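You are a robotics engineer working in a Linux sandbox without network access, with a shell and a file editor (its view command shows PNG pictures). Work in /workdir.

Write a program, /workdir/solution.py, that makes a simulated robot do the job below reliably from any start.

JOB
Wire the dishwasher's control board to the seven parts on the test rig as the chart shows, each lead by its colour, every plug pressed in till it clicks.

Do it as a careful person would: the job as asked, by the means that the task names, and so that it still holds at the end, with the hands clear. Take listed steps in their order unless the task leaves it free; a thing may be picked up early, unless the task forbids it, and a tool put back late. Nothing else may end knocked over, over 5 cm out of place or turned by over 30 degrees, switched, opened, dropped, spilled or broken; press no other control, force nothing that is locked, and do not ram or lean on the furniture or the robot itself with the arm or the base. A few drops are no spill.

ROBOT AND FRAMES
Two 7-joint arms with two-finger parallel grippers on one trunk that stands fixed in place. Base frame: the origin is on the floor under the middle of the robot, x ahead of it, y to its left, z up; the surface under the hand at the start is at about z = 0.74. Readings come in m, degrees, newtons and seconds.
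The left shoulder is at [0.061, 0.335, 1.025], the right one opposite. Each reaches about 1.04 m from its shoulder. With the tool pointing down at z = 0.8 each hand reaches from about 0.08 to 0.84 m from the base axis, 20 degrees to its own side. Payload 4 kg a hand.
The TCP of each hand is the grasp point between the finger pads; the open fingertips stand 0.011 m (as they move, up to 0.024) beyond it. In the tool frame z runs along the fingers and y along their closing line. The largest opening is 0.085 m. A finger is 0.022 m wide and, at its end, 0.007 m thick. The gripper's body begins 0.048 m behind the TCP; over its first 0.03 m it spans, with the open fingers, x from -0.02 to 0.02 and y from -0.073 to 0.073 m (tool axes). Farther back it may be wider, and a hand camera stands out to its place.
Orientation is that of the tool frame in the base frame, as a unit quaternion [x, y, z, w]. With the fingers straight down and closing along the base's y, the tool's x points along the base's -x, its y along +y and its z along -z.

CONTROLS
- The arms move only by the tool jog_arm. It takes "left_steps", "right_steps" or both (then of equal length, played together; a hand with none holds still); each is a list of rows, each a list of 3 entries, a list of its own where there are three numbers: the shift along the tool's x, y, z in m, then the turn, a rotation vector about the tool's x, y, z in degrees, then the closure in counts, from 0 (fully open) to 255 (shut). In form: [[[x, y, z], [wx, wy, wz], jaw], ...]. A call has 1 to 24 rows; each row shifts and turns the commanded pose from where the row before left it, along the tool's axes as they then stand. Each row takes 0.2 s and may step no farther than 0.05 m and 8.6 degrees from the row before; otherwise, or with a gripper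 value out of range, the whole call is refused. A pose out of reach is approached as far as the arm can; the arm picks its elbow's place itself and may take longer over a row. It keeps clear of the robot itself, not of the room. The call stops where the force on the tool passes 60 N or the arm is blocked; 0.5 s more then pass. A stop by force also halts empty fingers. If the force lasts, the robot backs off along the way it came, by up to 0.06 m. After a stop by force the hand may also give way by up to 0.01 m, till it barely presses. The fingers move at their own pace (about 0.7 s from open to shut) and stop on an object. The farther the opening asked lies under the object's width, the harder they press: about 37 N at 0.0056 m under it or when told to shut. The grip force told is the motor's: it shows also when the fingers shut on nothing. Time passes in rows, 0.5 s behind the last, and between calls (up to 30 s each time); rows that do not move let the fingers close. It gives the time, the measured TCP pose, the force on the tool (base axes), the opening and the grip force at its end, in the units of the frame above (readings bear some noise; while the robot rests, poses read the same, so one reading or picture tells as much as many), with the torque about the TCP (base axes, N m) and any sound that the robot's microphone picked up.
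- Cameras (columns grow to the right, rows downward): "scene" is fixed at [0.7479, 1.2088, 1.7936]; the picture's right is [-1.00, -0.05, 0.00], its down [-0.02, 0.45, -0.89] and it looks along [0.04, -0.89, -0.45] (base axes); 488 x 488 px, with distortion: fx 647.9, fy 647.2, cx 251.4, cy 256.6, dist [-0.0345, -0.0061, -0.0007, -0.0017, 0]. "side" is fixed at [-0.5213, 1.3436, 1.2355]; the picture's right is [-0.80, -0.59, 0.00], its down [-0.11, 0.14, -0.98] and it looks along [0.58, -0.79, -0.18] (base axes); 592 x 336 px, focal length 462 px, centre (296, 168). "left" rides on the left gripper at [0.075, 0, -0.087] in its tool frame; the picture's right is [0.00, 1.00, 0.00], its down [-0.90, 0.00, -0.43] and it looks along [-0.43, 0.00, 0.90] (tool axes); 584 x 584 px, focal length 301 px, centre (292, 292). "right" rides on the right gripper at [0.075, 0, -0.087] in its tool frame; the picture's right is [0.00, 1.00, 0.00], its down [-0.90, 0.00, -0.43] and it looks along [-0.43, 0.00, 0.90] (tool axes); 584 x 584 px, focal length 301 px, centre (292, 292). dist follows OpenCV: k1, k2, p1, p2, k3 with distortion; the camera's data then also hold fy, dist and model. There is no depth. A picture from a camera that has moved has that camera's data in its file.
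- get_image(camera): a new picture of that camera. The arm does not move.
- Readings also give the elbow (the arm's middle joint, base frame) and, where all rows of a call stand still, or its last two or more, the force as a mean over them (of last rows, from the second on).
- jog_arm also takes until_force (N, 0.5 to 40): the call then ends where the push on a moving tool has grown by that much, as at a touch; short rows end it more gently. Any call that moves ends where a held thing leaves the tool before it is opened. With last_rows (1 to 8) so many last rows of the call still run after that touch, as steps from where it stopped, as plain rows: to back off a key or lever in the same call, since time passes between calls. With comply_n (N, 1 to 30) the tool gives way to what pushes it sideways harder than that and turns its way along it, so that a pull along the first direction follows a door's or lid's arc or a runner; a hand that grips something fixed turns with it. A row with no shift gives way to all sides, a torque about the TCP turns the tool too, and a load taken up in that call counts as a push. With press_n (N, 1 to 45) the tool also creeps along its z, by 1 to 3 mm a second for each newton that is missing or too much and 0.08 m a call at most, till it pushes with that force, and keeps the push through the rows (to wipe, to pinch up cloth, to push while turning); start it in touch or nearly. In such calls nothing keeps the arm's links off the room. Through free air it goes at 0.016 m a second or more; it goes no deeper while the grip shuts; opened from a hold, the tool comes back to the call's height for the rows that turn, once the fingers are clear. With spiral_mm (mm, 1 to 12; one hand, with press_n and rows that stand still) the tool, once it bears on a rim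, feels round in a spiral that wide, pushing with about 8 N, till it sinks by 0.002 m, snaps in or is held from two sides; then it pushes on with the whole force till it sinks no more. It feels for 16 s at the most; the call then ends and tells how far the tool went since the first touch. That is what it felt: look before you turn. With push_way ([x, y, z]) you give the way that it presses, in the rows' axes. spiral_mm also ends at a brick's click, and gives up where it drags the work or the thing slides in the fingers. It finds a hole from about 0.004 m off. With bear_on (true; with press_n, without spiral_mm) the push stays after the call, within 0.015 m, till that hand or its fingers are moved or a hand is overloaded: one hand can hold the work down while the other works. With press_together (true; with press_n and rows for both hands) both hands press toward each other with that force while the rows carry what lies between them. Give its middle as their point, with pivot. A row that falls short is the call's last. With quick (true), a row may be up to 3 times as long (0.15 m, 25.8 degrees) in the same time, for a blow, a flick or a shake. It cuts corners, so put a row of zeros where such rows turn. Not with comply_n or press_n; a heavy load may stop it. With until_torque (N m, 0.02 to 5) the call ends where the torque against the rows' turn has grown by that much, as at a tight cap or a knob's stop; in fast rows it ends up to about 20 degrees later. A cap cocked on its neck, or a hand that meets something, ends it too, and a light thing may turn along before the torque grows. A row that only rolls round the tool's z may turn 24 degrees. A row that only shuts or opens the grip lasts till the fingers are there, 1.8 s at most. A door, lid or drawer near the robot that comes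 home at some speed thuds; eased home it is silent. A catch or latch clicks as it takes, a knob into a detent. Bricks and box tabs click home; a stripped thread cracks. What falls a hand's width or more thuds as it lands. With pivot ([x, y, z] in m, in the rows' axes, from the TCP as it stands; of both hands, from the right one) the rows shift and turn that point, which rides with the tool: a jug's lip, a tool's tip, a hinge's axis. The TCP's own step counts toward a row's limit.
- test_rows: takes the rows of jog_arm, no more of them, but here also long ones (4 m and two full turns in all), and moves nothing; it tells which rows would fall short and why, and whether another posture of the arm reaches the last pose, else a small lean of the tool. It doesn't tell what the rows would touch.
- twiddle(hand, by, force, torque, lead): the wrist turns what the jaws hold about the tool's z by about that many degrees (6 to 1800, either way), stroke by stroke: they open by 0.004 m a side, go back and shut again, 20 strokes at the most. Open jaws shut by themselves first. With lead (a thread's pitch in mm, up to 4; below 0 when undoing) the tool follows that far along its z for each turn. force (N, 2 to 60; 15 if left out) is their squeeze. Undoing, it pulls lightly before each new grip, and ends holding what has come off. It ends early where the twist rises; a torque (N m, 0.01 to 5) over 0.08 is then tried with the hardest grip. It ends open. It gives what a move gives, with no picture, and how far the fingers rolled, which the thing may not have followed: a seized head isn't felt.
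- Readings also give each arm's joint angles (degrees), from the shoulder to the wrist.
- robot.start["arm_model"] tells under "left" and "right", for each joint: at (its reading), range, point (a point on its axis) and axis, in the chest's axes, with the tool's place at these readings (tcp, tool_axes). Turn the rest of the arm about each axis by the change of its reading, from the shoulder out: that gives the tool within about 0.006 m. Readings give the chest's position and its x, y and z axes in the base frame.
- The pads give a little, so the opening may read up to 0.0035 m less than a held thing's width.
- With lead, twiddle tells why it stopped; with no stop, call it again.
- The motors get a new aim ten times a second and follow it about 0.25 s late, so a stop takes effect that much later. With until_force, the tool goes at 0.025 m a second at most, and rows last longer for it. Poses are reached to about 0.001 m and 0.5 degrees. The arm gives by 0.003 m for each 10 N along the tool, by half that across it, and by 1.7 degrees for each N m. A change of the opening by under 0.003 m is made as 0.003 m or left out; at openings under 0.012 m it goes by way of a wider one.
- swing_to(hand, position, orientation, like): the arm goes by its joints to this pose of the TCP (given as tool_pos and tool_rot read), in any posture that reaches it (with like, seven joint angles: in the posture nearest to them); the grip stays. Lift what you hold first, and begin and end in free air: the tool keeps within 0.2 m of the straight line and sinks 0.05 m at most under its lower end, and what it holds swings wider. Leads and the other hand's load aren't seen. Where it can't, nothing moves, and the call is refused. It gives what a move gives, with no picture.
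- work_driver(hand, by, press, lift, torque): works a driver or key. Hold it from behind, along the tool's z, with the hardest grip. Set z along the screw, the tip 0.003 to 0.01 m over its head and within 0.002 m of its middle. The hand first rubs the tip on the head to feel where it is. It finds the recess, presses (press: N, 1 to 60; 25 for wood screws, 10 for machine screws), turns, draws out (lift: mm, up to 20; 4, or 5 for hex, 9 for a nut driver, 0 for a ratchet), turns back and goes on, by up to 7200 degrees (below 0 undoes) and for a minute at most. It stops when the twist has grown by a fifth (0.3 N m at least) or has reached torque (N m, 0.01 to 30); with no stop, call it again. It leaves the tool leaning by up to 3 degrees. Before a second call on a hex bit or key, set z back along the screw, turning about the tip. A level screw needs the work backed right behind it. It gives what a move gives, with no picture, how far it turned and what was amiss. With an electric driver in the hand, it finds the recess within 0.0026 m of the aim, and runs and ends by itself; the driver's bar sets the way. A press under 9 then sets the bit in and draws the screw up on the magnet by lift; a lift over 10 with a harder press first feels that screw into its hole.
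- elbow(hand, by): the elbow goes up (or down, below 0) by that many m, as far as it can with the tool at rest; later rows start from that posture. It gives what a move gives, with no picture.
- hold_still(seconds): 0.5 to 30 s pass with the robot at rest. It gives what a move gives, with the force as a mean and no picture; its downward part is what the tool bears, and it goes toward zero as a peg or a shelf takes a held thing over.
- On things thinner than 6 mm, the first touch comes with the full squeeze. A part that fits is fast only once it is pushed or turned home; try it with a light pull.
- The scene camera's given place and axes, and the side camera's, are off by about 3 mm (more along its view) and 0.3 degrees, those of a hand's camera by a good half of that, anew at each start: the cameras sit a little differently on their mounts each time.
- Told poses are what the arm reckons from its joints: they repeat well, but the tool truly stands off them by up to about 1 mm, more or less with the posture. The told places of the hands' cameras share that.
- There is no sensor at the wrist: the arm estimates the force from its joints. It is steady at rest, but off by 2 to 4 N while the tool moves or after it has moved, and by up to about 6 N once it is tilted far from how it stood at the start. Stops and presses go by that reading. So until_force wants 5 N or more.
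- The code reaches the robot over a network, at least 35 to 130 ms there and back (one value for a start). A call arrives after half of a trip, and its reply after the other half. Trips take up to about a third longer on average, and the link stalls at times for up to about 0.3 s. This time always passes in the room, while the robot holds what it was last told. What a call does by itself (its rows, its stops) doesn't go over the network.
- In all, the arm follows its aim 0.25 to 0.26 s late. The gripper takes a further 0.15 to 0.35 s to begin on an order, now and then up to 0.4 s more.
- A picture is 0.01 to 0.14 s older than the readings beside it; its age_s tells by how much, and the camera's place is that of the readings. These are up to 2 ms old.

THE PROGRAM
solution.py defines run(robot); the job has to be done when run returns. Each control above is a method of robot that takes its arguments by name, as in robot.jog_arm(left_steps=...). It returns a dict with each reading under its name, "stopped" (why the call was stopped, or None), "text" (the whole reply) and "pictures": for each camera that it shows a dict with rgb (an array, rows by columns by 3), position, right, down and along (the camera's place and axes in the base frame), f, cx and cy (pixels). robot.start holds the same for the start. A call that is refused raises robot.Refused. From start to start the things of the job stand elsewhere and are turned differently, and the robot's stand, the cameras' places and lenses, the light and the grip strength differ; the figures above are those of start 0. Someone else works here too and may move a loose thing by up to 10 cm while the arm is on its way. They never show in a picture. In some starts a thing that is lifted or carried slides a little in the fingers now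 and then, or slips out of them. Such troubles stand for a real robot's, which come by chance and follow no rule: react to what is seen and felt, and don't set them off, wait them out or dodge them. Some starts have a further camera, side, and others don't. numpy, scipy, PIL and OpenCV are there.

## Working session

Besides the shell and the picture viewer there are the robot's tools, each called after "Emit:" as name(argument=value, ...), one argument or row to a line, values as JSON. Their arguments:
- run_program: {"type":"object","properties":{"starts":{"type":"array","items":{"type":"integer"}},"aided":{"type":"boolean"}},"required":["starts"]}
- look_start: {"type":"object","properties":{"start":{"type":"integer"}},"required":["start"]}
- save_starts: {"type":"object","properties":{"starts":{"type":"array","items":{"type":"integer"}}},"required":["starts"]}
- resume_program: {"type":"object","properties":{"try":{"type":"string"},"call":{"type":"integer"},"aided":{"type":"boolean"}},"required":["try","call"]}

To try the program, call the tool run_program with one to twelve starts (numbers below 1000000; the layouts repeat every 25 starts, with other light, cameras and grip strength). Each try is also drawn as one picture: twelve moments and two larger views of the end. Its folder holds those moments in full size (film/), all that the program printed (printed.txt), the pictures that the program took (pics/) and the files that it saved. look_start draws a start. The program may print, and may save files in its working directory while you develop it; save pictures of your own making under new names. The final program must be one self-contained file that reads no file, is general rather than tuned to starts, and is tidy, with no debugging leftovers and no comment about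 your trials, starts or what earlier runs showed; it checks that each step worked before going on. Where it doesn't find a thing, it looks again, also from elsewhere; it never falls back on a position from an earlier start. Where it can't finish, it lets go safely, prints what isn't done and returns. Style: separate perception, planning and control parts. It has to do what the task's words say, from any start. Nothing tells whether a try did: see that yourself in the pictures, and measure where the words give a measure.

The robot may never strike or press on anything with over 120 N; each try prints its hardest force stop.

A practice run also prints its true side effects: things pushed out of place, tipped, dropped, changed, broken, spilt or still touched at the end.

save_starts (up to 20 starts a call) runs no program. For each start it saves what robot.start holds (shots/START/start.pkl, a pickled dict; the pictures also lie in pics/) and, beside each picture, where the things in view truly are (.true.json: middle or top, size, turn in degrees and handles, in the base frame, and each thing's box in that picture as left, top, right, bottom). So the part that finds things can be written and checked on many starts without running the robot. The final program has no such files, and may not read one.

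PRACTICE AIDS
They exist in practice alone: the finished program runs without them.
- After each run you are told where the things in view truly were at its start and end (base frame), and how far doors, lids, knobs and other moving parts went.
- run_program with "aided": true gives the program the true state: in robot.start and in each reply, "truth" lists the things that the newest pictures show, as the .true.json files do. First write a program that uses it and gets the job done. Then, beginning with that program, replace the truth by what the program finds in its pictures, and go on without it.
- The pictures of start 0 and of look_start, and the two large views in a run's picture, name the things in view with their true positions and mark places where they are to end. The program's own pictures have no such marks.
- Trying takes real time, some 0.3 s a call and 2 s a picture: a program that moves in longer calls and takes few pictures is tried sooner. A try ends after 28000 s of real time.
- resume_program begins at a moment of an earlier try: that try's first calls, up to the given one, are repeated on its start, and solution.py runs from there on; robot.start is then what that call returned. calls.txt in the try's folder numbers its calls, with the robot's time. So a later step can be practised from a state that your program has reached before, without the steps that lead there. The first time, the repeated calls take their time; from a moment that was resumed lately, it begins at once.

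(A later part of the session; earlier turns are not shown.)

```bash
cd /workdir; wc -l src/*; cat build.sh
```

```text
   54 src/a_base.py
   54 src/b_model.py
  357 src/c_percept.py
  160 src/d_plan.py
  134 src/e_control.py
  386 src/f_task.py
   71 src/z_dev.py
 1216 total
#!/bin/bash
# build.sh [final]
cd /workdir
if [ "$1" = final ]; then cat src/[a-f]_*.py > solution.py; else cat src/[a-f]_*.py src/z_dev.py $1 > solution.py; fi
python3 -c "import solution" && wc -l solution.py
```

```bash
cd /workdir; cat src/f_task.py
```

```text
# ======================================================================================
# The job
# ======================================================================================

class Job:
    """Wires lead after lead.

    A lead's plugs lie flat but go in nose down. So the right hand picks one up, lends it to the
    left to take it anew from behind, and lets the lead dangle for the left to catch the other.
    It presses the first into its part, takes the second over and presses that into the board.
    """

    ATTEMPTS = 7                            # for each lead

    def __init__(self, robot):
        self.arms = Arms(robot)
        self.left, self.right = self.arms.hands
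        self.seated = {}                    # socket: the colour of the plug that has clicked into it
        self.last_handled = {}              # colour: about where its lead was last
        self.missed = []                    # the places of plugs that could not be gripped
        self.felt = [-0.001 * X]            # the arm's give, then how far aside of their seen places plugs went in

    # ---- looking

    def prepare(self):
        """Brings the arms into their working postures, calibrates the cameras and finds the rig."""
        arms, left, right = self.arms, self.left, self.right
        first = arms.robot.start["pictures"]
        for hand in arms.hands:
            arms.swing_home(hand)
        left.camera_offset = camera_offset([first["left"], arms.picture(left)])
        arms.go({right: [looking_from([0.60, -0.39, 1.22])]})
        picture = arms.picture(right)
        right.camera_offset = camera_offset([first["right"], picture])
        self.overview = arms.view(right, picture)
        self.layout = Layout(self.find_rig())

    def find_rig(self):
        arms, right, names = self.arms, self.right, list(SOCKETS)
        wide = self.overview
        for elsewhere in ([0.56, -0.28, 1.12], [0.64, -0.5, 1.12], [0.52, -0.4, 1.1]):
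            rig, views = spot_rig(wide, names), [wide]
            for side in (0.06, -0.06):
                arms.go({right: [looking_from(rig.apply([0.02, side, 0.23]))]})
                views.append(arms.view(right))
            rig, contrast = fit_rig(views, rig, names, [0.002, 0.002, 0.003, 0.6])
            if np.median(contrast) >= OPEN_MOUTH:
                return rig
            arms.go({right: [looking_from(elsewhere)]})
            wide = arms.view(right)
        raise Trouble("the rig was not found")

    def look(self, pose):
        self.arms.go({self.right: route(self.right.pose, pose)})
        return self.arms.view(self.right)

    def best_plug(self, view, colour):
        """The plug to pick in this view: one that was missed the least, then the nearest."""
        plugs = lying_plugs(view, colour, self.layout.lying_height, self.layout.off_rig)
        return min(plugs, default=None, key=lambda p: (sum(np.linalg.norm(p.p - m) < 0.015 for m in self.missed), p.p[0]))

    def find_plug(self, colour):
        if colour not in self.last_handled and (plug := self.best_plug(self.overview, colour)):
            return plug
        for pose in self.layout.lookouts(self.last_handled.get(colour, self.right.pose.p)):
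            if plug := self.best_plug(self.look(pose), colour):
                return plug
        raise Trouble(f"no {colour} plug was found")

    def inspect(self):
        """Looks where the rig stands now and whether the plugs are still in; feels for those not seen."""
        view = self.look(self.layout.over_rig())
        self.layout = layout = Layout(follow_rig(view, self.layout.rig, self.seated))
        unseen = list(self.seated)
        for side in (0, 0.07, -0.07):
            if side and unseen:
                view = self.look(layout.over_rig(side))
            unseen = [socket for socket in unseen if not shows_plug(view, self.seated[socket], layout.seat(socket))]
        for socket in unseen:
            self.grasp_in(socket)
            self.arms.let_go(self.right, 0.11)
        self.straighten()

    def straighten(self):
        """Swings the empty arms back into their working postures, if their rolling joints have strayed far."""
        for hand in self.arms.hands:
            if np.abs(hand.joints - POSTURE[hand.side])[::2].max() > 50:
                with suppress(Trouble):
                    self.arms.move({hand: hand.pose.shifted(Z * max(0, PARKED[hand.side].p[2] - hand.pose.p[2]))})
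                    self.arms.swing_home(hand)

    # ---- getting a lead in hand

    def pick(self, colour):
        """The right hand takes a lying plug from above."""
        arms, right = self.arms, self.right
        disturbed = colour in self.last_handled
        plug = self.find_plug(colour)
        right.jaw = ROUND_BODY
        for _ in range(3):
            aim, self.last_handled[colour] = plug, plug.p
            self.missed.append(aim.p)
            view = self.look(top_grasp(aim).along(-0.06 * Z))
            self.missed.pop()
            plug = self.best_plug(view, colour)
            if not plug:
                self.missed.append(aim.p)
                raise Trouble(f"the {colour} plug is not where it was seen")
            if plug.distance(aim) < 0.012 and plug.angle(aim) < 20:
                break
        grasp = top_grasp(plug)
        self.missed.append(plug.p)
        arms.go({right: [grasp.along(-0.025 * Z)]}, step=0.02, within=0.002)
        arms.go({right: [grasp]}, step=0.005, within=0.004, until_force=12)
        held = right.pose.inv() @ plug
        arms.clasp(right, Pose(held.p * [1, 0, 1], turn(Y * np.degrees(np.arctan2(held.R[0, 2], held.R[2, 2])))))
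        self.missed.pop()
        arms.move({right: right.pose.shifted(0.03 * Z)}, step=0.015)
        if disturbed:
            self.lift()

    def lift(self):
        """Lifts a lead that may be caught on something, and leaves it where it was if it is."""
        arms, right = self.arms, self.right
        start = right.pose
        try:
            arms.move({right: raised(start, OVER_TABLE)}, until_force=12)
        except Trouble:
            if right.held:
                arms.move({right: start})
                arms.let_go(right, 0.08)
            raise

    def regrip(self, colour):
        """The left hand holds the plug by its nose while the right goes round to take it from behind."""
        arms, left, right, station = self.arms, self.left, self.right, self.layout.regrip
        arms.go({right: trailing_route(right.pose, right.placing(station), self.layout.rig)}, within=0.003)
        self.last_handled[colour] = station.p
        left.jaw = ROUND_NOSE
        arms.go({left: [(station @ nose_grasp(20)).along(-back * Z) for back in (0.14, 0.04)]})
        plug = self.see_held(right, colour, [0.003, 0.001, 0.003], [0, 6, 0])
        pinch = plug @ nose_grasp(20)
        arms.go({left: [pinch.along(-0.02 * Z), pinch]}, step=0.012, within=0.001)
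        arms.clasp(left, nose_grasp(20).inv())
        arms.grip(right, ROUND_BODY)
        arms.go({right: [plug @ body_grasp(slant) for slant in (70, 50, SLANT)]}, within=0.001)
        self.hand_over()

    def see_held(self, hand, colour, shift, twist):
        """Where the plug in this hand truly is, by both cameras."""
        views = [self.arms.view(h) for h in self.arms.hands]
        return fit_plug(views, colour, hand.plug, shift, twist)[0]

    def hand_over(self):
        self.arms.clasp(self.right, body_grasp(SLANT).inv())
        self.arms.let_go(self.left, 0.06)

    def dangle(self):
        """Lets the lead hang from the right hand; one that has been bent is tipped, to topple its loop."""
        right, station = self.right, self.layout.dangle
        way = [station]
        if right.plug.angle(self.layout.regrip) > 10:
            self.park()
            self.lift()
            way.insert(0, Pose(station.p + [0, 0.03, 0.06], turn([55, 35, 0]) @ UPRIGHT))
        self.arms.go({right: [right.placing(plug) for plug in way]})

    def see_hanging(self, colour, expected):
        """The plug that hangs about this place, and the left camera's views of it: from near, else from afar."""
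        arms, left = self.arms, self.left
        for back, yaws in ((0.08, (0, 25)), (0.17, (30, 5))):
            views = []
            for yaw in yaws:
                arms.go({left: [(Pose(expected, turn(yaw * Z) @ UPRIGHT) @ CATCH).along(-back * Z)]})
                views.append(arms.view(left))
            if plug := hanging_plug(views, colour, expected):
                return plug, views
        raise Trouble(f"the free {colour} plug was not seen")

    def catch(self, colour):
        """The left hand takes the dangling lead's free plug by the nose."""
        arms, left, right = self.arms, self.left, self.right
        self.dangle()
        expected = self.last_handled[colour] = place = self.layout.dangle.p + HANGING
        left.jaw = ROUND_HANGING
        for last in (False, False, True):
            plug, views = self.see_hanging(colour, expected)
            move = presenting(plug, place, right.pose)
            if last or (move @ plug).distance(plug) < 0.025 and move.angle(Pose()) < 1:
                break
            arms.move({right: move @ right.pose}, step=0.02, swivel=4)
            expected = move.apply(plug.p)
        arms.go({left: [hanging_grasp(plug).along(-back * Z) for back in (0.07, 0.03)]})
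        plug, _ = fit_plug(views + [arms.view(left)], colour, plug, [0.002, 0.004, 0.002], [3, 3, 6])
        arms.go({left: [hanging_grasp(plug)]}, step=0.012, within=0.001)
        arms.clasp(left, CATCH.inv().along(-0.002 * Y))

    def take(self, colour):
        """The right hand takes the plug that the left holds."""
        arms, left, right = self.arms, self.left, self.right
        ready = (left.plug @ body_grasp(SLANT)).along(-0.05 * Z)
        arms.go({right: [ready.shifted(Y * (right.pose.p[1] - ready.p[1])), ready]})
        grasp = self.see_held(left, colour, [0.001, 0.0045, 0.001], [7, 0, 0]) @ body_grasp(SLANT)
        arms.go({right: [grasp.along(-0.025 * Z), grasp]}, step=0.015, within=0.001)
        self.hand_over()

    def grasp_in(self, socket, proud=0.0):
        """The right hand takes hold of the plug in this socket; if there is none, the socket is free."""
        arms, right = self.arms, self.right
        grasp = self.layout.seat(socket).shifted(proud * Z) @ body_grasp(SLANT)
        right.jaw = ROUND_BODY
        if right.pose.distance(grasp) > 0.04:
            arms.go({right: route(right.pose, grasp.shifted(0.035 * Z))})
        arms.go({right: [grasp]}, step=0.005, within=0.0015, until_force=12)
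        right.held = body_grasp(SLANT).inv()
        arms.grip(right, SHUT)
        if right.gap < BODY_GAP[0]:
            self.seated.pop(socket, None)

    def unplug(self, socket, proud=0.0):
        """Pulls out the plug that stands in this socket, so much above its seat."""
        self.grasp_in(socket, proud)
        out = self.right.placing(self.layout.seat(socket).shifted(0.03 * Z))
        self.seated.pop(socket, None)
        self.arms.go({self.right: [out]}, step=0.005)

    # ---- plugging in

    def carry(self, socket):
        """Brings the right hand's plug over its socket; the left follows with the other plug, or parks."""
        arms, left, right = self.arms, self.left, self.right
        for _ in range(2):
            seat = self.layout.seat(socket)
            above = right.placing(seat.along([-0.02, 0, -0.1]))
            if left.held:
                hover = within_reach(left.placing(Pose(seat.p + [-0.09, 0.105, 0.15], UPRIGHT)), "left", Z)
                if right.pose.p[2] > 1.05:
                    arms.move({left: left.pose.shifted(0.1 * Z), right: right.pose.shifted([0, -0.09, -0.04])})
                arms.go({left: [hover.shifted(0.05 * Z), hover], right: [above.shifted(0.06 * Z), above]})
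            else:
                self.park()
                arms.go({right: [above]})
            self.layout = Layout(follow_rig(arms.view(right), self.layout.rig, self.seated))
            if self.layout.seat(socket).distance(seat) < 0.01:
                break

    def plug_in(self, colour, socket):
        """Presses the plug in till it clicks; where it misses the mouth, feels for that in ever wider spirals."""
        arms, right = self.arms, self.right
        seat, clicks, spiral = self.layout.seat(socket), arms.clicks, 0
        aside = np.mean(self.felt, axis=0)
        for attempt in range(4):
            arms.go({right: [right.placing(seat.shifted(aside + 0.03 * Z))]}, step=0.025)
            arms.go({right: [right.placing(seat.shifted(aside + 0.013 * Z))]}, step=0.01, within=0.001)
            if not self.push(seat, spiral):
                spiral = max(4, spiral + 2)
                continue
            aside, spiral = np.clip(right.plug.p - seat.p, -0.005, 0.005) * [1, 1, 0], 0
            if arms.clicks == clicks and attempt:
                self.press_home(seat.shifted(aside))
                if arms.clicks == clicks:
                    arms.grip(right, ROUND_BODY)
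                    self.unplug(socket, proud=0.0025)
            if arms.clicks > clicks:
                self.seated[socket] = colour
                self.felt.append(aside)
                arms.let_go(right, 0.11)
                return
        raise Trouble(f"no click at {socket}")

    def push(self, seat, spiral):
        """Pushes the plug down, harder once it has sunk into the mouth; tells whether it has."""
        arms, right = self.arms, self.right
        clicks = arms.clicks
        arms.press(right, 12)
        mouth = max(seat.p[2] + SUNK, right.plug.p[2] - 0.0015)
        if spiral:
            arms.press(right, 25, spiral_mm=spiral)
        for force in (25, 36, 36):
            if arms.clicks == clicks:
                arms.press(right, force, comply_n=3)
            depth = right.plug.p[2]
            arms.press(right, 2)
            if arms.clicks > clicks:
                return True
            if min(depth, right.plug.p[2]) > mouth:
                return False
        return True

    def press_home(self, seat):
        """Presses on the back of a plug that stands in its socket, where it cannot slide in the fingers."""
        arms, right = self.arms, self.right
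        arms.grip(right, ROUND_BODY)
        arms.go({right: [seat.along([0.009, 0, -0.031]) @ body_grasp(SLANT)]}, step=0.01, within=0.001)
        arms.grip(right, ROUND_CORD)
        clicks = arms.clicks
        for force in (30, 45):
            if arms.clicks == clicks:
                arms.press(right, force, comply_n=3)
        arms.press(right, 2)

    # ---- the whole

    def unwired(self, colour):
        return [socket for socket in CHART[colour] if socket not in self.seated]

    def wire(self, colour):
        """Carries on with this lead from whatever the hands hold."""
        left, right = self.left, self.right
        while sockets := self.unwired(colour):
            if not right.held:
                if left.held:
                    self.take(colour)
                elif len(sockets) == 1:
                    self.unplug(*set(CHART[colour]) - set(sockets))
                else:
                    self.pick(colour)
            elif right.held.R[2, 2] < 0.6:
                self.regrip(colour)
            elif len(sockets) == 2 and not left.held:
                self.catch(colour)
            else:
                self.carry(sockets[0])
                self.plug_in(colour, sockets[0])

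    def park(self):
        """Takes the empty left hand out of the way."""
        left = self.left
        if left.pose.distance(PARKED["left"]) > 0.02:
            if left.jaw == SHUT:
                self.arms.let_go(left, 0.06)
            self.arms.go({left: [left.pose.along(-0.08 * Z).shifted(0.05 * Z), PARKED["left"]]})

    def recover(self):
        """After a trouble: clears the empty hands away and, with both empty, looks the rig over."""
        arms, left, right = self.arms, self.left, self.right
        if not right.held:
            arms.let_go(right, 0.11 if right.pose.p[2] < 0.86 else 0.04)
        if not left.held:
            self.park()
        if not left.held and not right.held:
            self.inspect()

    def put_down(self):
        """Lowers what the hands hold and lets go of it."""
        for hand, height in ((self.right, 0.83), (self.left, 0.88)):
            if hand.held:
                with suppress(Trouble):
                    self.arms.move({hand: hand.pose.shifted(Z * min(0, height - hand.pose.p[2]))}, until_force=10)
                with suppress(Trouble):
                    self.arms.let_go(hand, 0.11)

    def wire_all(self):
        attempts = dict.fromkeys(CHART, self.ATTEMPTS)
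        troubled = False
        while waiting := [colour for colour in CHART if self.unwired(colour) and attempts[colour]]:
            colour = waiting[0]
            attempts[colour] -= 1
            try:
                if troubled:
                    self.recover()
                self.wire(colour)
                self.inspect()
                troubled = False
            except Trouble as trouble:
                print(f"{colour} lead: {trouble}")
                troubled = True
            if not attempts[colour]:
                self.put_down()
        if troubled:
            self.recover()


def run(robot):
    job = Job(robot)
    try:
        job.prepare()
        job.wire_all()
    except Trouble as trouble:
        print(f"Stopped: {trouble}")
        job.put_down()
    for colour in CHART:
        if job.unwired(colour):
            print(f"Not done: the {colour} lead is not plugged into {' and '.join(job.unwired(colour))}.")
```

```bash
cd /workdir; cat src/a_base.py src/b_model.py src/d_plan.py src/e_control.py
```

```text
from contextlib import suppress

import cv2
import numpy as np
from scipy.spatial.transform import Rotation

# ======================================================================================
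# Geometry
# ======================================================================================

X, Y, Z = np.eye(3)


def turn(vector):
    """Rotation matrix (or matrices) of rotation vectors in degrees."""
    return Rotation.from_rotvec(vector, degrees=True).as_matrix()


def rotvec(matrix):
    return Rotation.from_matrix(matrix).as_rotvec(degrees=True)


def unit(v):
    return v / np.linalg.norm(v, axis=-1, keepdims=True)


class Pose:
    """A frame: origin p and axes R (as columns)."""

    def __init__(self, p=(0, 0, 0), R=np.eye(3)):
        self.p, self.R = np.array(p, float), np.array(R, float)

    def __matmul__(self, other):
        return Pose(self.p + self.R @ other.p, self.R @ other.R)

    def inv(self):
        return Pose(-self.R.T @ self.p, self.R.T)

    def apply(self, points):
        return np.asarray(points) @ self.R.T + self.p

    def shifted(self, by):
        """The frame moved along the base's axes."""
        return Pose(self.p + by, self.R)

    def along(self, by):
        """The frame moved along its own axes."""
        return Pose(self.apply(by), self.R)

    def distance(self, other):
        return np.linalg.norm(self.p - other.p)

    def angle(self, other):
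        return np.linalg.norm(rotvec(self.R.T @ other.R))


# ======================================================================================
# What is known of the job, the parts and the hands (m, degrees)
# ======================================================================================

# The rig's frame: origin in the mouth of J4, x towards the parts, y towards J1.
SOCKETS = {f"J{i}": (0.0, (4 - i) * 0.046, 0.0) for i in range(1, 8)}
SOCKETS.update({
    "door latch": (0.100, 0.15, -0.006), "flow meter": (0.100, 0.05, -0.006),
    "dispenser": (0.100, -0.05, -0.006), "water valve": (0.100, -0.15, -0.006),
    "drain pump": (0.175, 0.12, -0.006), "heater": (0.175, 0.0, -0.006), "dry fan": (0.175, -0.12, -0.006),
})
SLOT = np.array([0.0036, 0.0056])       # half sizes of a socket's dark mouth
RIG_HEIGHT = 0.780                      # about; measured at every start
TRAY_BELOW_RIG = 0.036

# The wiring chart, in the order of work. The slack of the leads to the front row stands up in
# loops that lean to the right, so those go in from right to left; the long leads follow.
CHART = {
    "purple": ("dispenser", "J7"), "orange": ("water valve", "J6"), "green": ("flow meter", "J5"),
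    "yellow": ("door latch", "J2"), "blue": ("drain pump", "J1"), "red": ("heater", "J3"), "black": ("dry fan", "J4"),
}
# Hue, its tolerance, and the least saturation.
HUES = {"red": (2, 11, 0.45), "orange": (20, 9, 0.55), "yellow": (46, 14, 0.42),
        "green": (124, 35, 0.30), "blue": (226, 20, 0.30), "purple": (282, 32, 0.30)}
ROOM_COLOUR = np.array([1.15, 1.0, 0.85])   # red, green and blue in the mean of a balanced picture
LEAST_BRIGHTNESS = 92                       # of that mean, out of 255

# A plug's frame: origin in the middle of the body's front face, x through its thickness,
# y along its width, z out of its nose. Boxes are (middle, half sizes).
BODY = np.array([[0, 0, -0.0114], [0.0057, 0.0083, 0.0114]])
NOSE = np.array([[0, 0, 0.0047], [0.0028, 0.0053, 0.0047]])
UPRIGHT = turn(180 * X)                 # a plug's axes as it goes into a socket

# Edges of one half of the open gripper as its own camera should show them:
# two ends (pixels from the picture's middle, at 301.3 px focal length) and their depths.
OUTLINE = np.array([[-109.0, 50.2, -104.9, 70.6, 0.120, 0.124], [-104.2, 86.8, -134.8, 156.1, 0.122, 0.094],
                    [-150.4, 179.7, -128.8, 231.1, 0.065, 0.055], [-64.1, 199.5, -44.0, 199.5, 0.065, 0.065],
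                    [-185.3, 105.0, -156.2, 66.5, 0.098, 0.108], [-106.6, 227.0, -79.2, 213.0, 0.063, 0.066]])
OUTLINE_FOCAL = 301.3
TIP = 0.0245                            # the nearly shut fingertips, beyond the TCP


def gripper_boxes(gap):
    """The gripper at this opening as boxes in its tool frame."""
    tip = TIP - 0.0135 * (gap / 0.085) ** 2
    boxes = [[[0, 0, -0.064], [0.014, 0.04, 0.016]]]
    for side in (-1, 1):
        boxes += [[[0, side * (gap / 2 + 0.004), tip - 0.019], [0.011, 0.004, 0.019]],
                  [[0, side * (gap / 2 + 0.011), tip - 0.026], [0.007, 0.004, 0.02]],
                  [[0, side * (gap / 2 + 0.012), tip - 0.052], [0.015, 0.012, 0.018]],
                  [[0, side * (gap / 4 + 0.038), tip - 0.072], [0.009, 0.033 - gap / 4, 0.03]]]
    return np.array(boxes)


# ======================================================================================
# Planning
# ======================================================================================

OPEN, ROUND_HANGING, ROUND_BODY, ROUND_NOSE, ROUND_CORD, SHUT = 0, 150, 165, 185, 232, 255  # closures
BODY_GAP, NOSE_GAP = (0.0145, 0.0190), (0.0040, 0.0075)     # openings on a well held plug
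SUNK = 0.005                            # a plug at most this high over its seat stands in the socket
SLANT = 33                              # of the right hand to a plug that it is to press in
WORKING = UPRIGHT @ turn(SLANT * Y)     # the right hand then; its camera looks straight down
CAMERA = Pose([0.075, 0, -0.087])       # in the tool frame
SHOULDER = {"left": np.array([0.061, 0.335, 1.025]), "right": np.array([0.061, -0.335, 1.025])}
WRIST, WRIST_REACH = 0.31, 0.712        # the wrist's distance behind the TCP, and its reach
CRUISE = 0.96                           # a height at which fingertips clear the plugged leads
OVER_TABLE, OVER_LEADS = 1.11, 1.21     # heights at which a trailing plug clears the table, and those leads
LOW_ELBOW = 0.95                        # below this a forearm comes near the table
# Where each tool waits, high and out of the way, and its arm's working posture there, elbow up.
PARKED = {"left": Pose([0.56, 0.25, 1.07], UPRIGHT @ np.array([-Z, -X, Y]).T),
          "right": Pose([0.58, -0.39, 1.05], UPRIGHT @ turn(10 * Y))}
POSTURE = {"left": [-27, 51, -5, 82, 110, -104, -43], "right": [-15, 23, -11, 78, 4, 69, 4]}
HANGING = np.array([0.047, 0, -0.244])  # a lead's free plug, from its upright one


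def body_grasp(slant):
    """The right tool in a plug's frame, on the body's narrow sides, slant degrees off its length."""
    axes = turn(slant * Y)
    tips = -Z * (0.0025 + 0.011 * axes[0, 2]) + X * 0.004 * max(0, (slant - SLANT) / (90 - SLANT))
    return Pose(tips - TIP * axes[:, 2], axes)


def nose_grasp(droop):
    """The left tool in a plug's frame, from the side, on the flats of the nose."""
    axes = turn(droop * -X) @ np.array([-Z, -X, Y]).T
    corner = 0.0015 * Z + (0.013 - 0.0003 * droop) * Y
    return Pose(corner - 0.011 * axes[:, 0] - TIP * axes[:, 2], axes)


CATCH = Pose(0.0015 * Z) @ nose_grasp(0)    # on a hanging plug, with a little more room


def reaches(pose, side):
    return np.linalg.norm(pose.apply(-WRIST * Z) - SHOULDER[side]) < WRIST_REACH


def within_reach(pose, side, axis=None):
    """The tool pose, turned about its fingertips (and this axis) till the wrist can get there."""
    tips = pose.apply(TIP * Z)
    if axis is None:
        axis = unit(np.cross(Z, SHOULDER[side] - tips))
    leaning = [Pose(tips, turn(axis * angle) @ pose.R).along(-TIP * Z) for angle in range(36)]
    return next((lean for lean in leaning if reaches(lean, side)), leaning[-1])


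def top_grasp(plug):
    """The right tool on a lying plug; where it has to lean, its lower finger stays off the tray."""
    grasp = within_reach(plug @ body_grasp(90), "right")
    return grasp.shifted(Z * abs(grasp.R[2, 1]) * 0.012)


def facing_left(plug):
    """Of a plug's two frames, half a turn apart, the one whose y points away from the left hand."""
    return plug if plug.R[1, 1] < 0 else plug @ Pose(R=turn(180 * Z))


def hanging_grasp(plug):
    """The left tool on a hanging plug's nose."""
    return within_reach(facing_left(plug) @ CATCH, "left", Z)


def presenting(plug, place, tool):
    """The shift and swivel of the right tool that bring the plug hanging from it to this place,
    turned as the left hand can take it best, and higher if that has to come from below."""
    def option(yaw):
        turned = facing_left(Pose(R=turn(yaw * Z) @ plug.R))
        from_below = max(0, turned.R[2, 1] - 0.1)
        move = Pose(place + Z * 0.26 * from_below, turn(yaw * Z)) @ Pose(-plug.p)
        cost = turned.angle(Pose(R=turn(8 * Z) @ UPRIGHT)) + 30 * from_below + 0.1 * abs(yaw) + 22 * (yaw != 0)
        return cost + 200 * (abs(heading(move @ tool)) > 80 or not reaches(move @ tool, "right")), move

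    return min(map(option, range(-90, 91, 10)), key=lambda o: o[0])[1]


def looking_from(place):
    """The right tool's pose that puts its camera at this place, looking down."""
    return within_reach(Pose(place, WORKING) @ CAMERA.inv(), "right")


def heading(pose):
    """How far the right tool is rolled from its working attitude, the way round that its wrist can go."""
    outward = pose.p - SHOULDER["right"]
    middle = np.degrees(np.arctan2(outward[1], outward[0]))
    return middle + (np.degrees(np.arctan2(pose.R[0, 1], -pose.R[1, 1])) - middle + 180) % 360 - 180


def raised(pose, height):
    """The right tool's pose at this height at least, drawn in as far as the arm needs."""
    pose = pose.shifted(Z * max(0, height - pose.p[2]))
    while not reaches(pose, "right"):
        pose = pose.shifted(0.005 * unit((SHOULDER["right"] - pose.p) * [1, 1, 0]))
    return pose


def halfway(start, goal):
    """The right tool between two poses."""
    z = unit(start.R[:, 2] + goal.R[:, 2])
    x = unit(np.cross(turn(Z * (heading(start) + heading(goal)) / 2) @ -Y, z))
    return Pose((start.p + goal.p) / 2, np.array([x, np.cross(z, x), z]).T)


def route(start, goal):
    """The right tool's way up, across and down."""
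    way = [raised(start, CRUISE), raised(goal, CRUISE)]
    if abs(heading(goal) - heading(start)) > 120:
        way.insert(1, halfway(*way))
    return way + [goal]


def trailing_route(start, goal, rig):
    """The right tool's way from a lead's place to a goal left of the rig, with the lead trailing from it."""
    crossing = start.p[1] < rig.p[1] + 0.15
    places, height = ([start.p, goal.p], OVER_LEADS) if crossing else ([start.p], OVER_TABLE)
    return [raised(start, 0.9), *(raised(Pose(place, halfway(start, goal).R), height) for place in places), goal]


def straight_rows(start, goal, count, jaw):
    """The rows of jog_arm that lead from one pose to another."""
    shift, twist = (goal.p - start.p) / count, rotvec(start.R.T @ goal.R) / count
    return [[((start.R @ turn(twist * i)).T @ shift).tolist(), twist.tolist(), jaw] for i in range(count)]


class Layout:
    """The places of the work, which follow the rig."""

    def __init__(self, rig):
        self.rig = rig
        self.lying_height = rig.p[2] - TRAY_BELOW_RIG + BODY[1, 0]
        beside = rig.p[1] + 0.24
        self.regrip = Pose([0.61, beside, 1.10], turn(27 * Y) @ UPRIGHT)
        self.dangle = Pose([0.61, beside, 1.125], UPRIGHT)

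    def seat(self, socket):
        """A plug's frame when it is home in this socket."""
        return self.rig @ Pose(SOCKETS[socket], UPRIGHT)

    def over_rig(self, side=0.0):
        """The right tool's pose for a look at all the sockets."""
        return looking_from(self.rig.apply([-0.03, side, 0.27]))

    def lookouts(self, first):
        """The right tool's poses for a search of the table, beginning near this place."""
        middle = self.rig.p[1]
        sides = [middle + offset for offset in (0.3, -0.33, 0.43, -0.46, 0)]
        ys = [np.clip(first[1], sides[3], sides[2])] + sorted(sides, key=lambda y: abs(y - first[1]))
        return [looking_from([x, y, 1.03]) for x, y in zip((0.57, 0.66) * 3, ys)]

    def off_rig(self, points):
        """Whether these points lie on the table, clear of the rig and of the chart behind it."""
        local = self.rig.inv().apply(points)
        return (np.abs(local[..., 1]) > np.where(local[..., 0] < 0.23, 0.2, 0.25)) & (points[..., 0] > 0.53)


# ======================================================================================
# Control
# ======================================================================================

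class Trouble(Exception):
    """A step did not work."""


class Hand:
    """One arm's latest readings and the plug that it holds: the right by the body, the left by the nose."""

    def __init__(self, side, ajar, gaps):
        self.side, self.ajar, self.gaps = side, ajar, gaps
        self.jaw = OPEN
        self.held = None                    # the plug's frame in the tool frame
        self.camera_offset = np.zeros(3)
        self.mean_colours = []              # of its camera's pictures

    def read(self, reply):
        side = self.side
        self.pose = Pose(reply[side + "_tool_pos"], Rotation.from_quat(reply[side + "_tool_rot"]).as_matrix())
        self.joints, self.elbow = np.array(reply[side + "_joint angles"]), reply[side + "_elbow"]
        self.gap = reply[side + "_finger_gap"]
        if not self.gaps[0] < self.gap < self.gaps[1]:
            self.held = None

    @property
    def plug(self):
        if not self.held:
            raise Trouble(f"the {self.side} hand has lost the plug")
        return self.pose @ self.held

    def placing(self, plug):
        """The tool pose that puts the held plug at this frame."""
        return plug @ self.plug.inv() @ self.pose


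class Arms:
    """The robot's calls, in terms of poses in the base frame."""

    def __init__(self, robot):
        self.robot = robot
        self.left, self.right = self.hands = Hand("left", ROUND_NOSE, NOSE_GAP), Hand("right", ROUND_BODY, BODY_GAP)
        self.clicks = 0
        self.note(robot.start)

    def note(self, reply):
        for hand in self.hands:
            if hand.side + "_tool_pos" in reply:
                hand.read(reply)
            if hand.side in reply.get("pictures", {}):
                hand.mean_colours.append(reply["pictures"][hand.side]["rgb"].mean((0, 1)))
        sounds = [line for line in reply["text"].splitlines() if line.startswith("heard")]
        self.clicks += any("snap" in line or "click" in line for line in sounds)
        return reply

    def call(self, control, **arguments):
        try:
            return self.note(getattr(self.robot, control)(**arguments))
        except self.robot.Refused as refusal:
            raise Trouble(f"{control} was refused: {refusal}") from refusal

    def move(self, goals, step=0.04, swivel=7.5, **options):
        """Takes each hand straight to its pose, in step with the other, as far as the arms reach."""
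        holding = [hand for hand in self.hands if hand.held]
        for _ in range(6):
            count = 1 + int(max(max(h.pose.distance(g) / step, h.pose.angle(g) / swivel) for h, g in goals.items()))
            steps = {h.side + "_steps": straight_rows(h.pose, g, count, h.jaw)[:24] for h, g in goals.items()}
            stopped = self.call("jog_arm", **steps, **options)["stopped"]
            false_alarm = stopped and "left the tool" in stopped and all(hand.held for hand in holding)
            if stopped and not false_alarm:
                raise Trouble(stopped)
            if count <= 24 and not stopped:
                break
        for hand in goals:
            if hand.elbow[2] < LOW_ELBOW:
                with suppress(Trouble):
                    self.call("elbow", hand=hand.side, by=0.15)

    def go(self, ways, within=0.006, **options):
        """Takes each hand through its list of poses, makes up for what is missing, and checks the arrival."""
        def amiss(allowed):
            return {h: way[-1] for h, way in ways.items()
                    if h.pose.distance(way[-1]) > allowed or h.pose.angle(way[-1]) > 1 + 300 * allowed}

        for goals in zip(*ways.values()):
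            self.move(dict(zip(ways, goals)), **options)
        for allowed in (within, 1.5 * within):
            if amiss(allowed):
                self.move(amiss(allowed), **options)
        if amiss(within + 0.003):
            raise Trouble("a pose is out of reach")

    def swing_home(self, hand):
        """Takes an empty hand to its parking place by the joints, and the arm into its working posture."""
        home = PARKED[hand.side]
        goal = dict(hand=hand.side, position=home.p.tolist(), orientation=Rotation.from_matrix(home.R).as_quat().tolist())
        try:
            self.call("swing_to", **goal, like=POSTURE[hand.side])
        except Trouble:
            self.call("swing_to", **goal)

    def stay(self, hand, rows=1, **options):
        self.call("jog_arm", **{hand.side + "_steps": [[[0, 0, 0], [0, 0, 0], hand.jaw]] * rows}, **options)

    def grip(self, hand, jaw):
        hand.jaw = jaw
        self.stay(hand)

    def clasp(self, hand, held):
        """Shuts the hand on a plug that will then lie at this frame in it."""
        hand.held = held
        self.grip(hand, SHUT)
        if not hand.held:
            raise Trouble(f"the {hand.side} hand missed the plug")

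    def let_go(self, hand, back):
        """Opens the hand and draws it back along its fingers, which hooks no lead."""
        if hand.jaw > hand.ajar:
            self.grip(hand, hand.ajar)
        self.move({hand: hand.pose.along(-back * Z)}, step=0.025)

    def press(self, hand, force, **options):
        """Pushes straight down with this force."""
        self.stay(hand, 6, press_n=force, push_way=(hand.pose.R.T @ -Z).tolist(), **options)

    def picture(self, hand):
        return self.call("get_image", camera=hand.side)["pictures"][hand.side]

    def view(self, hand, picture=None):
        picture = picture or self.picture(hand)
        return View(picture, hand.camera_offset, white_balance(hand.mean_colours), [(h.pose, h.gap) for h in self.hands])
```

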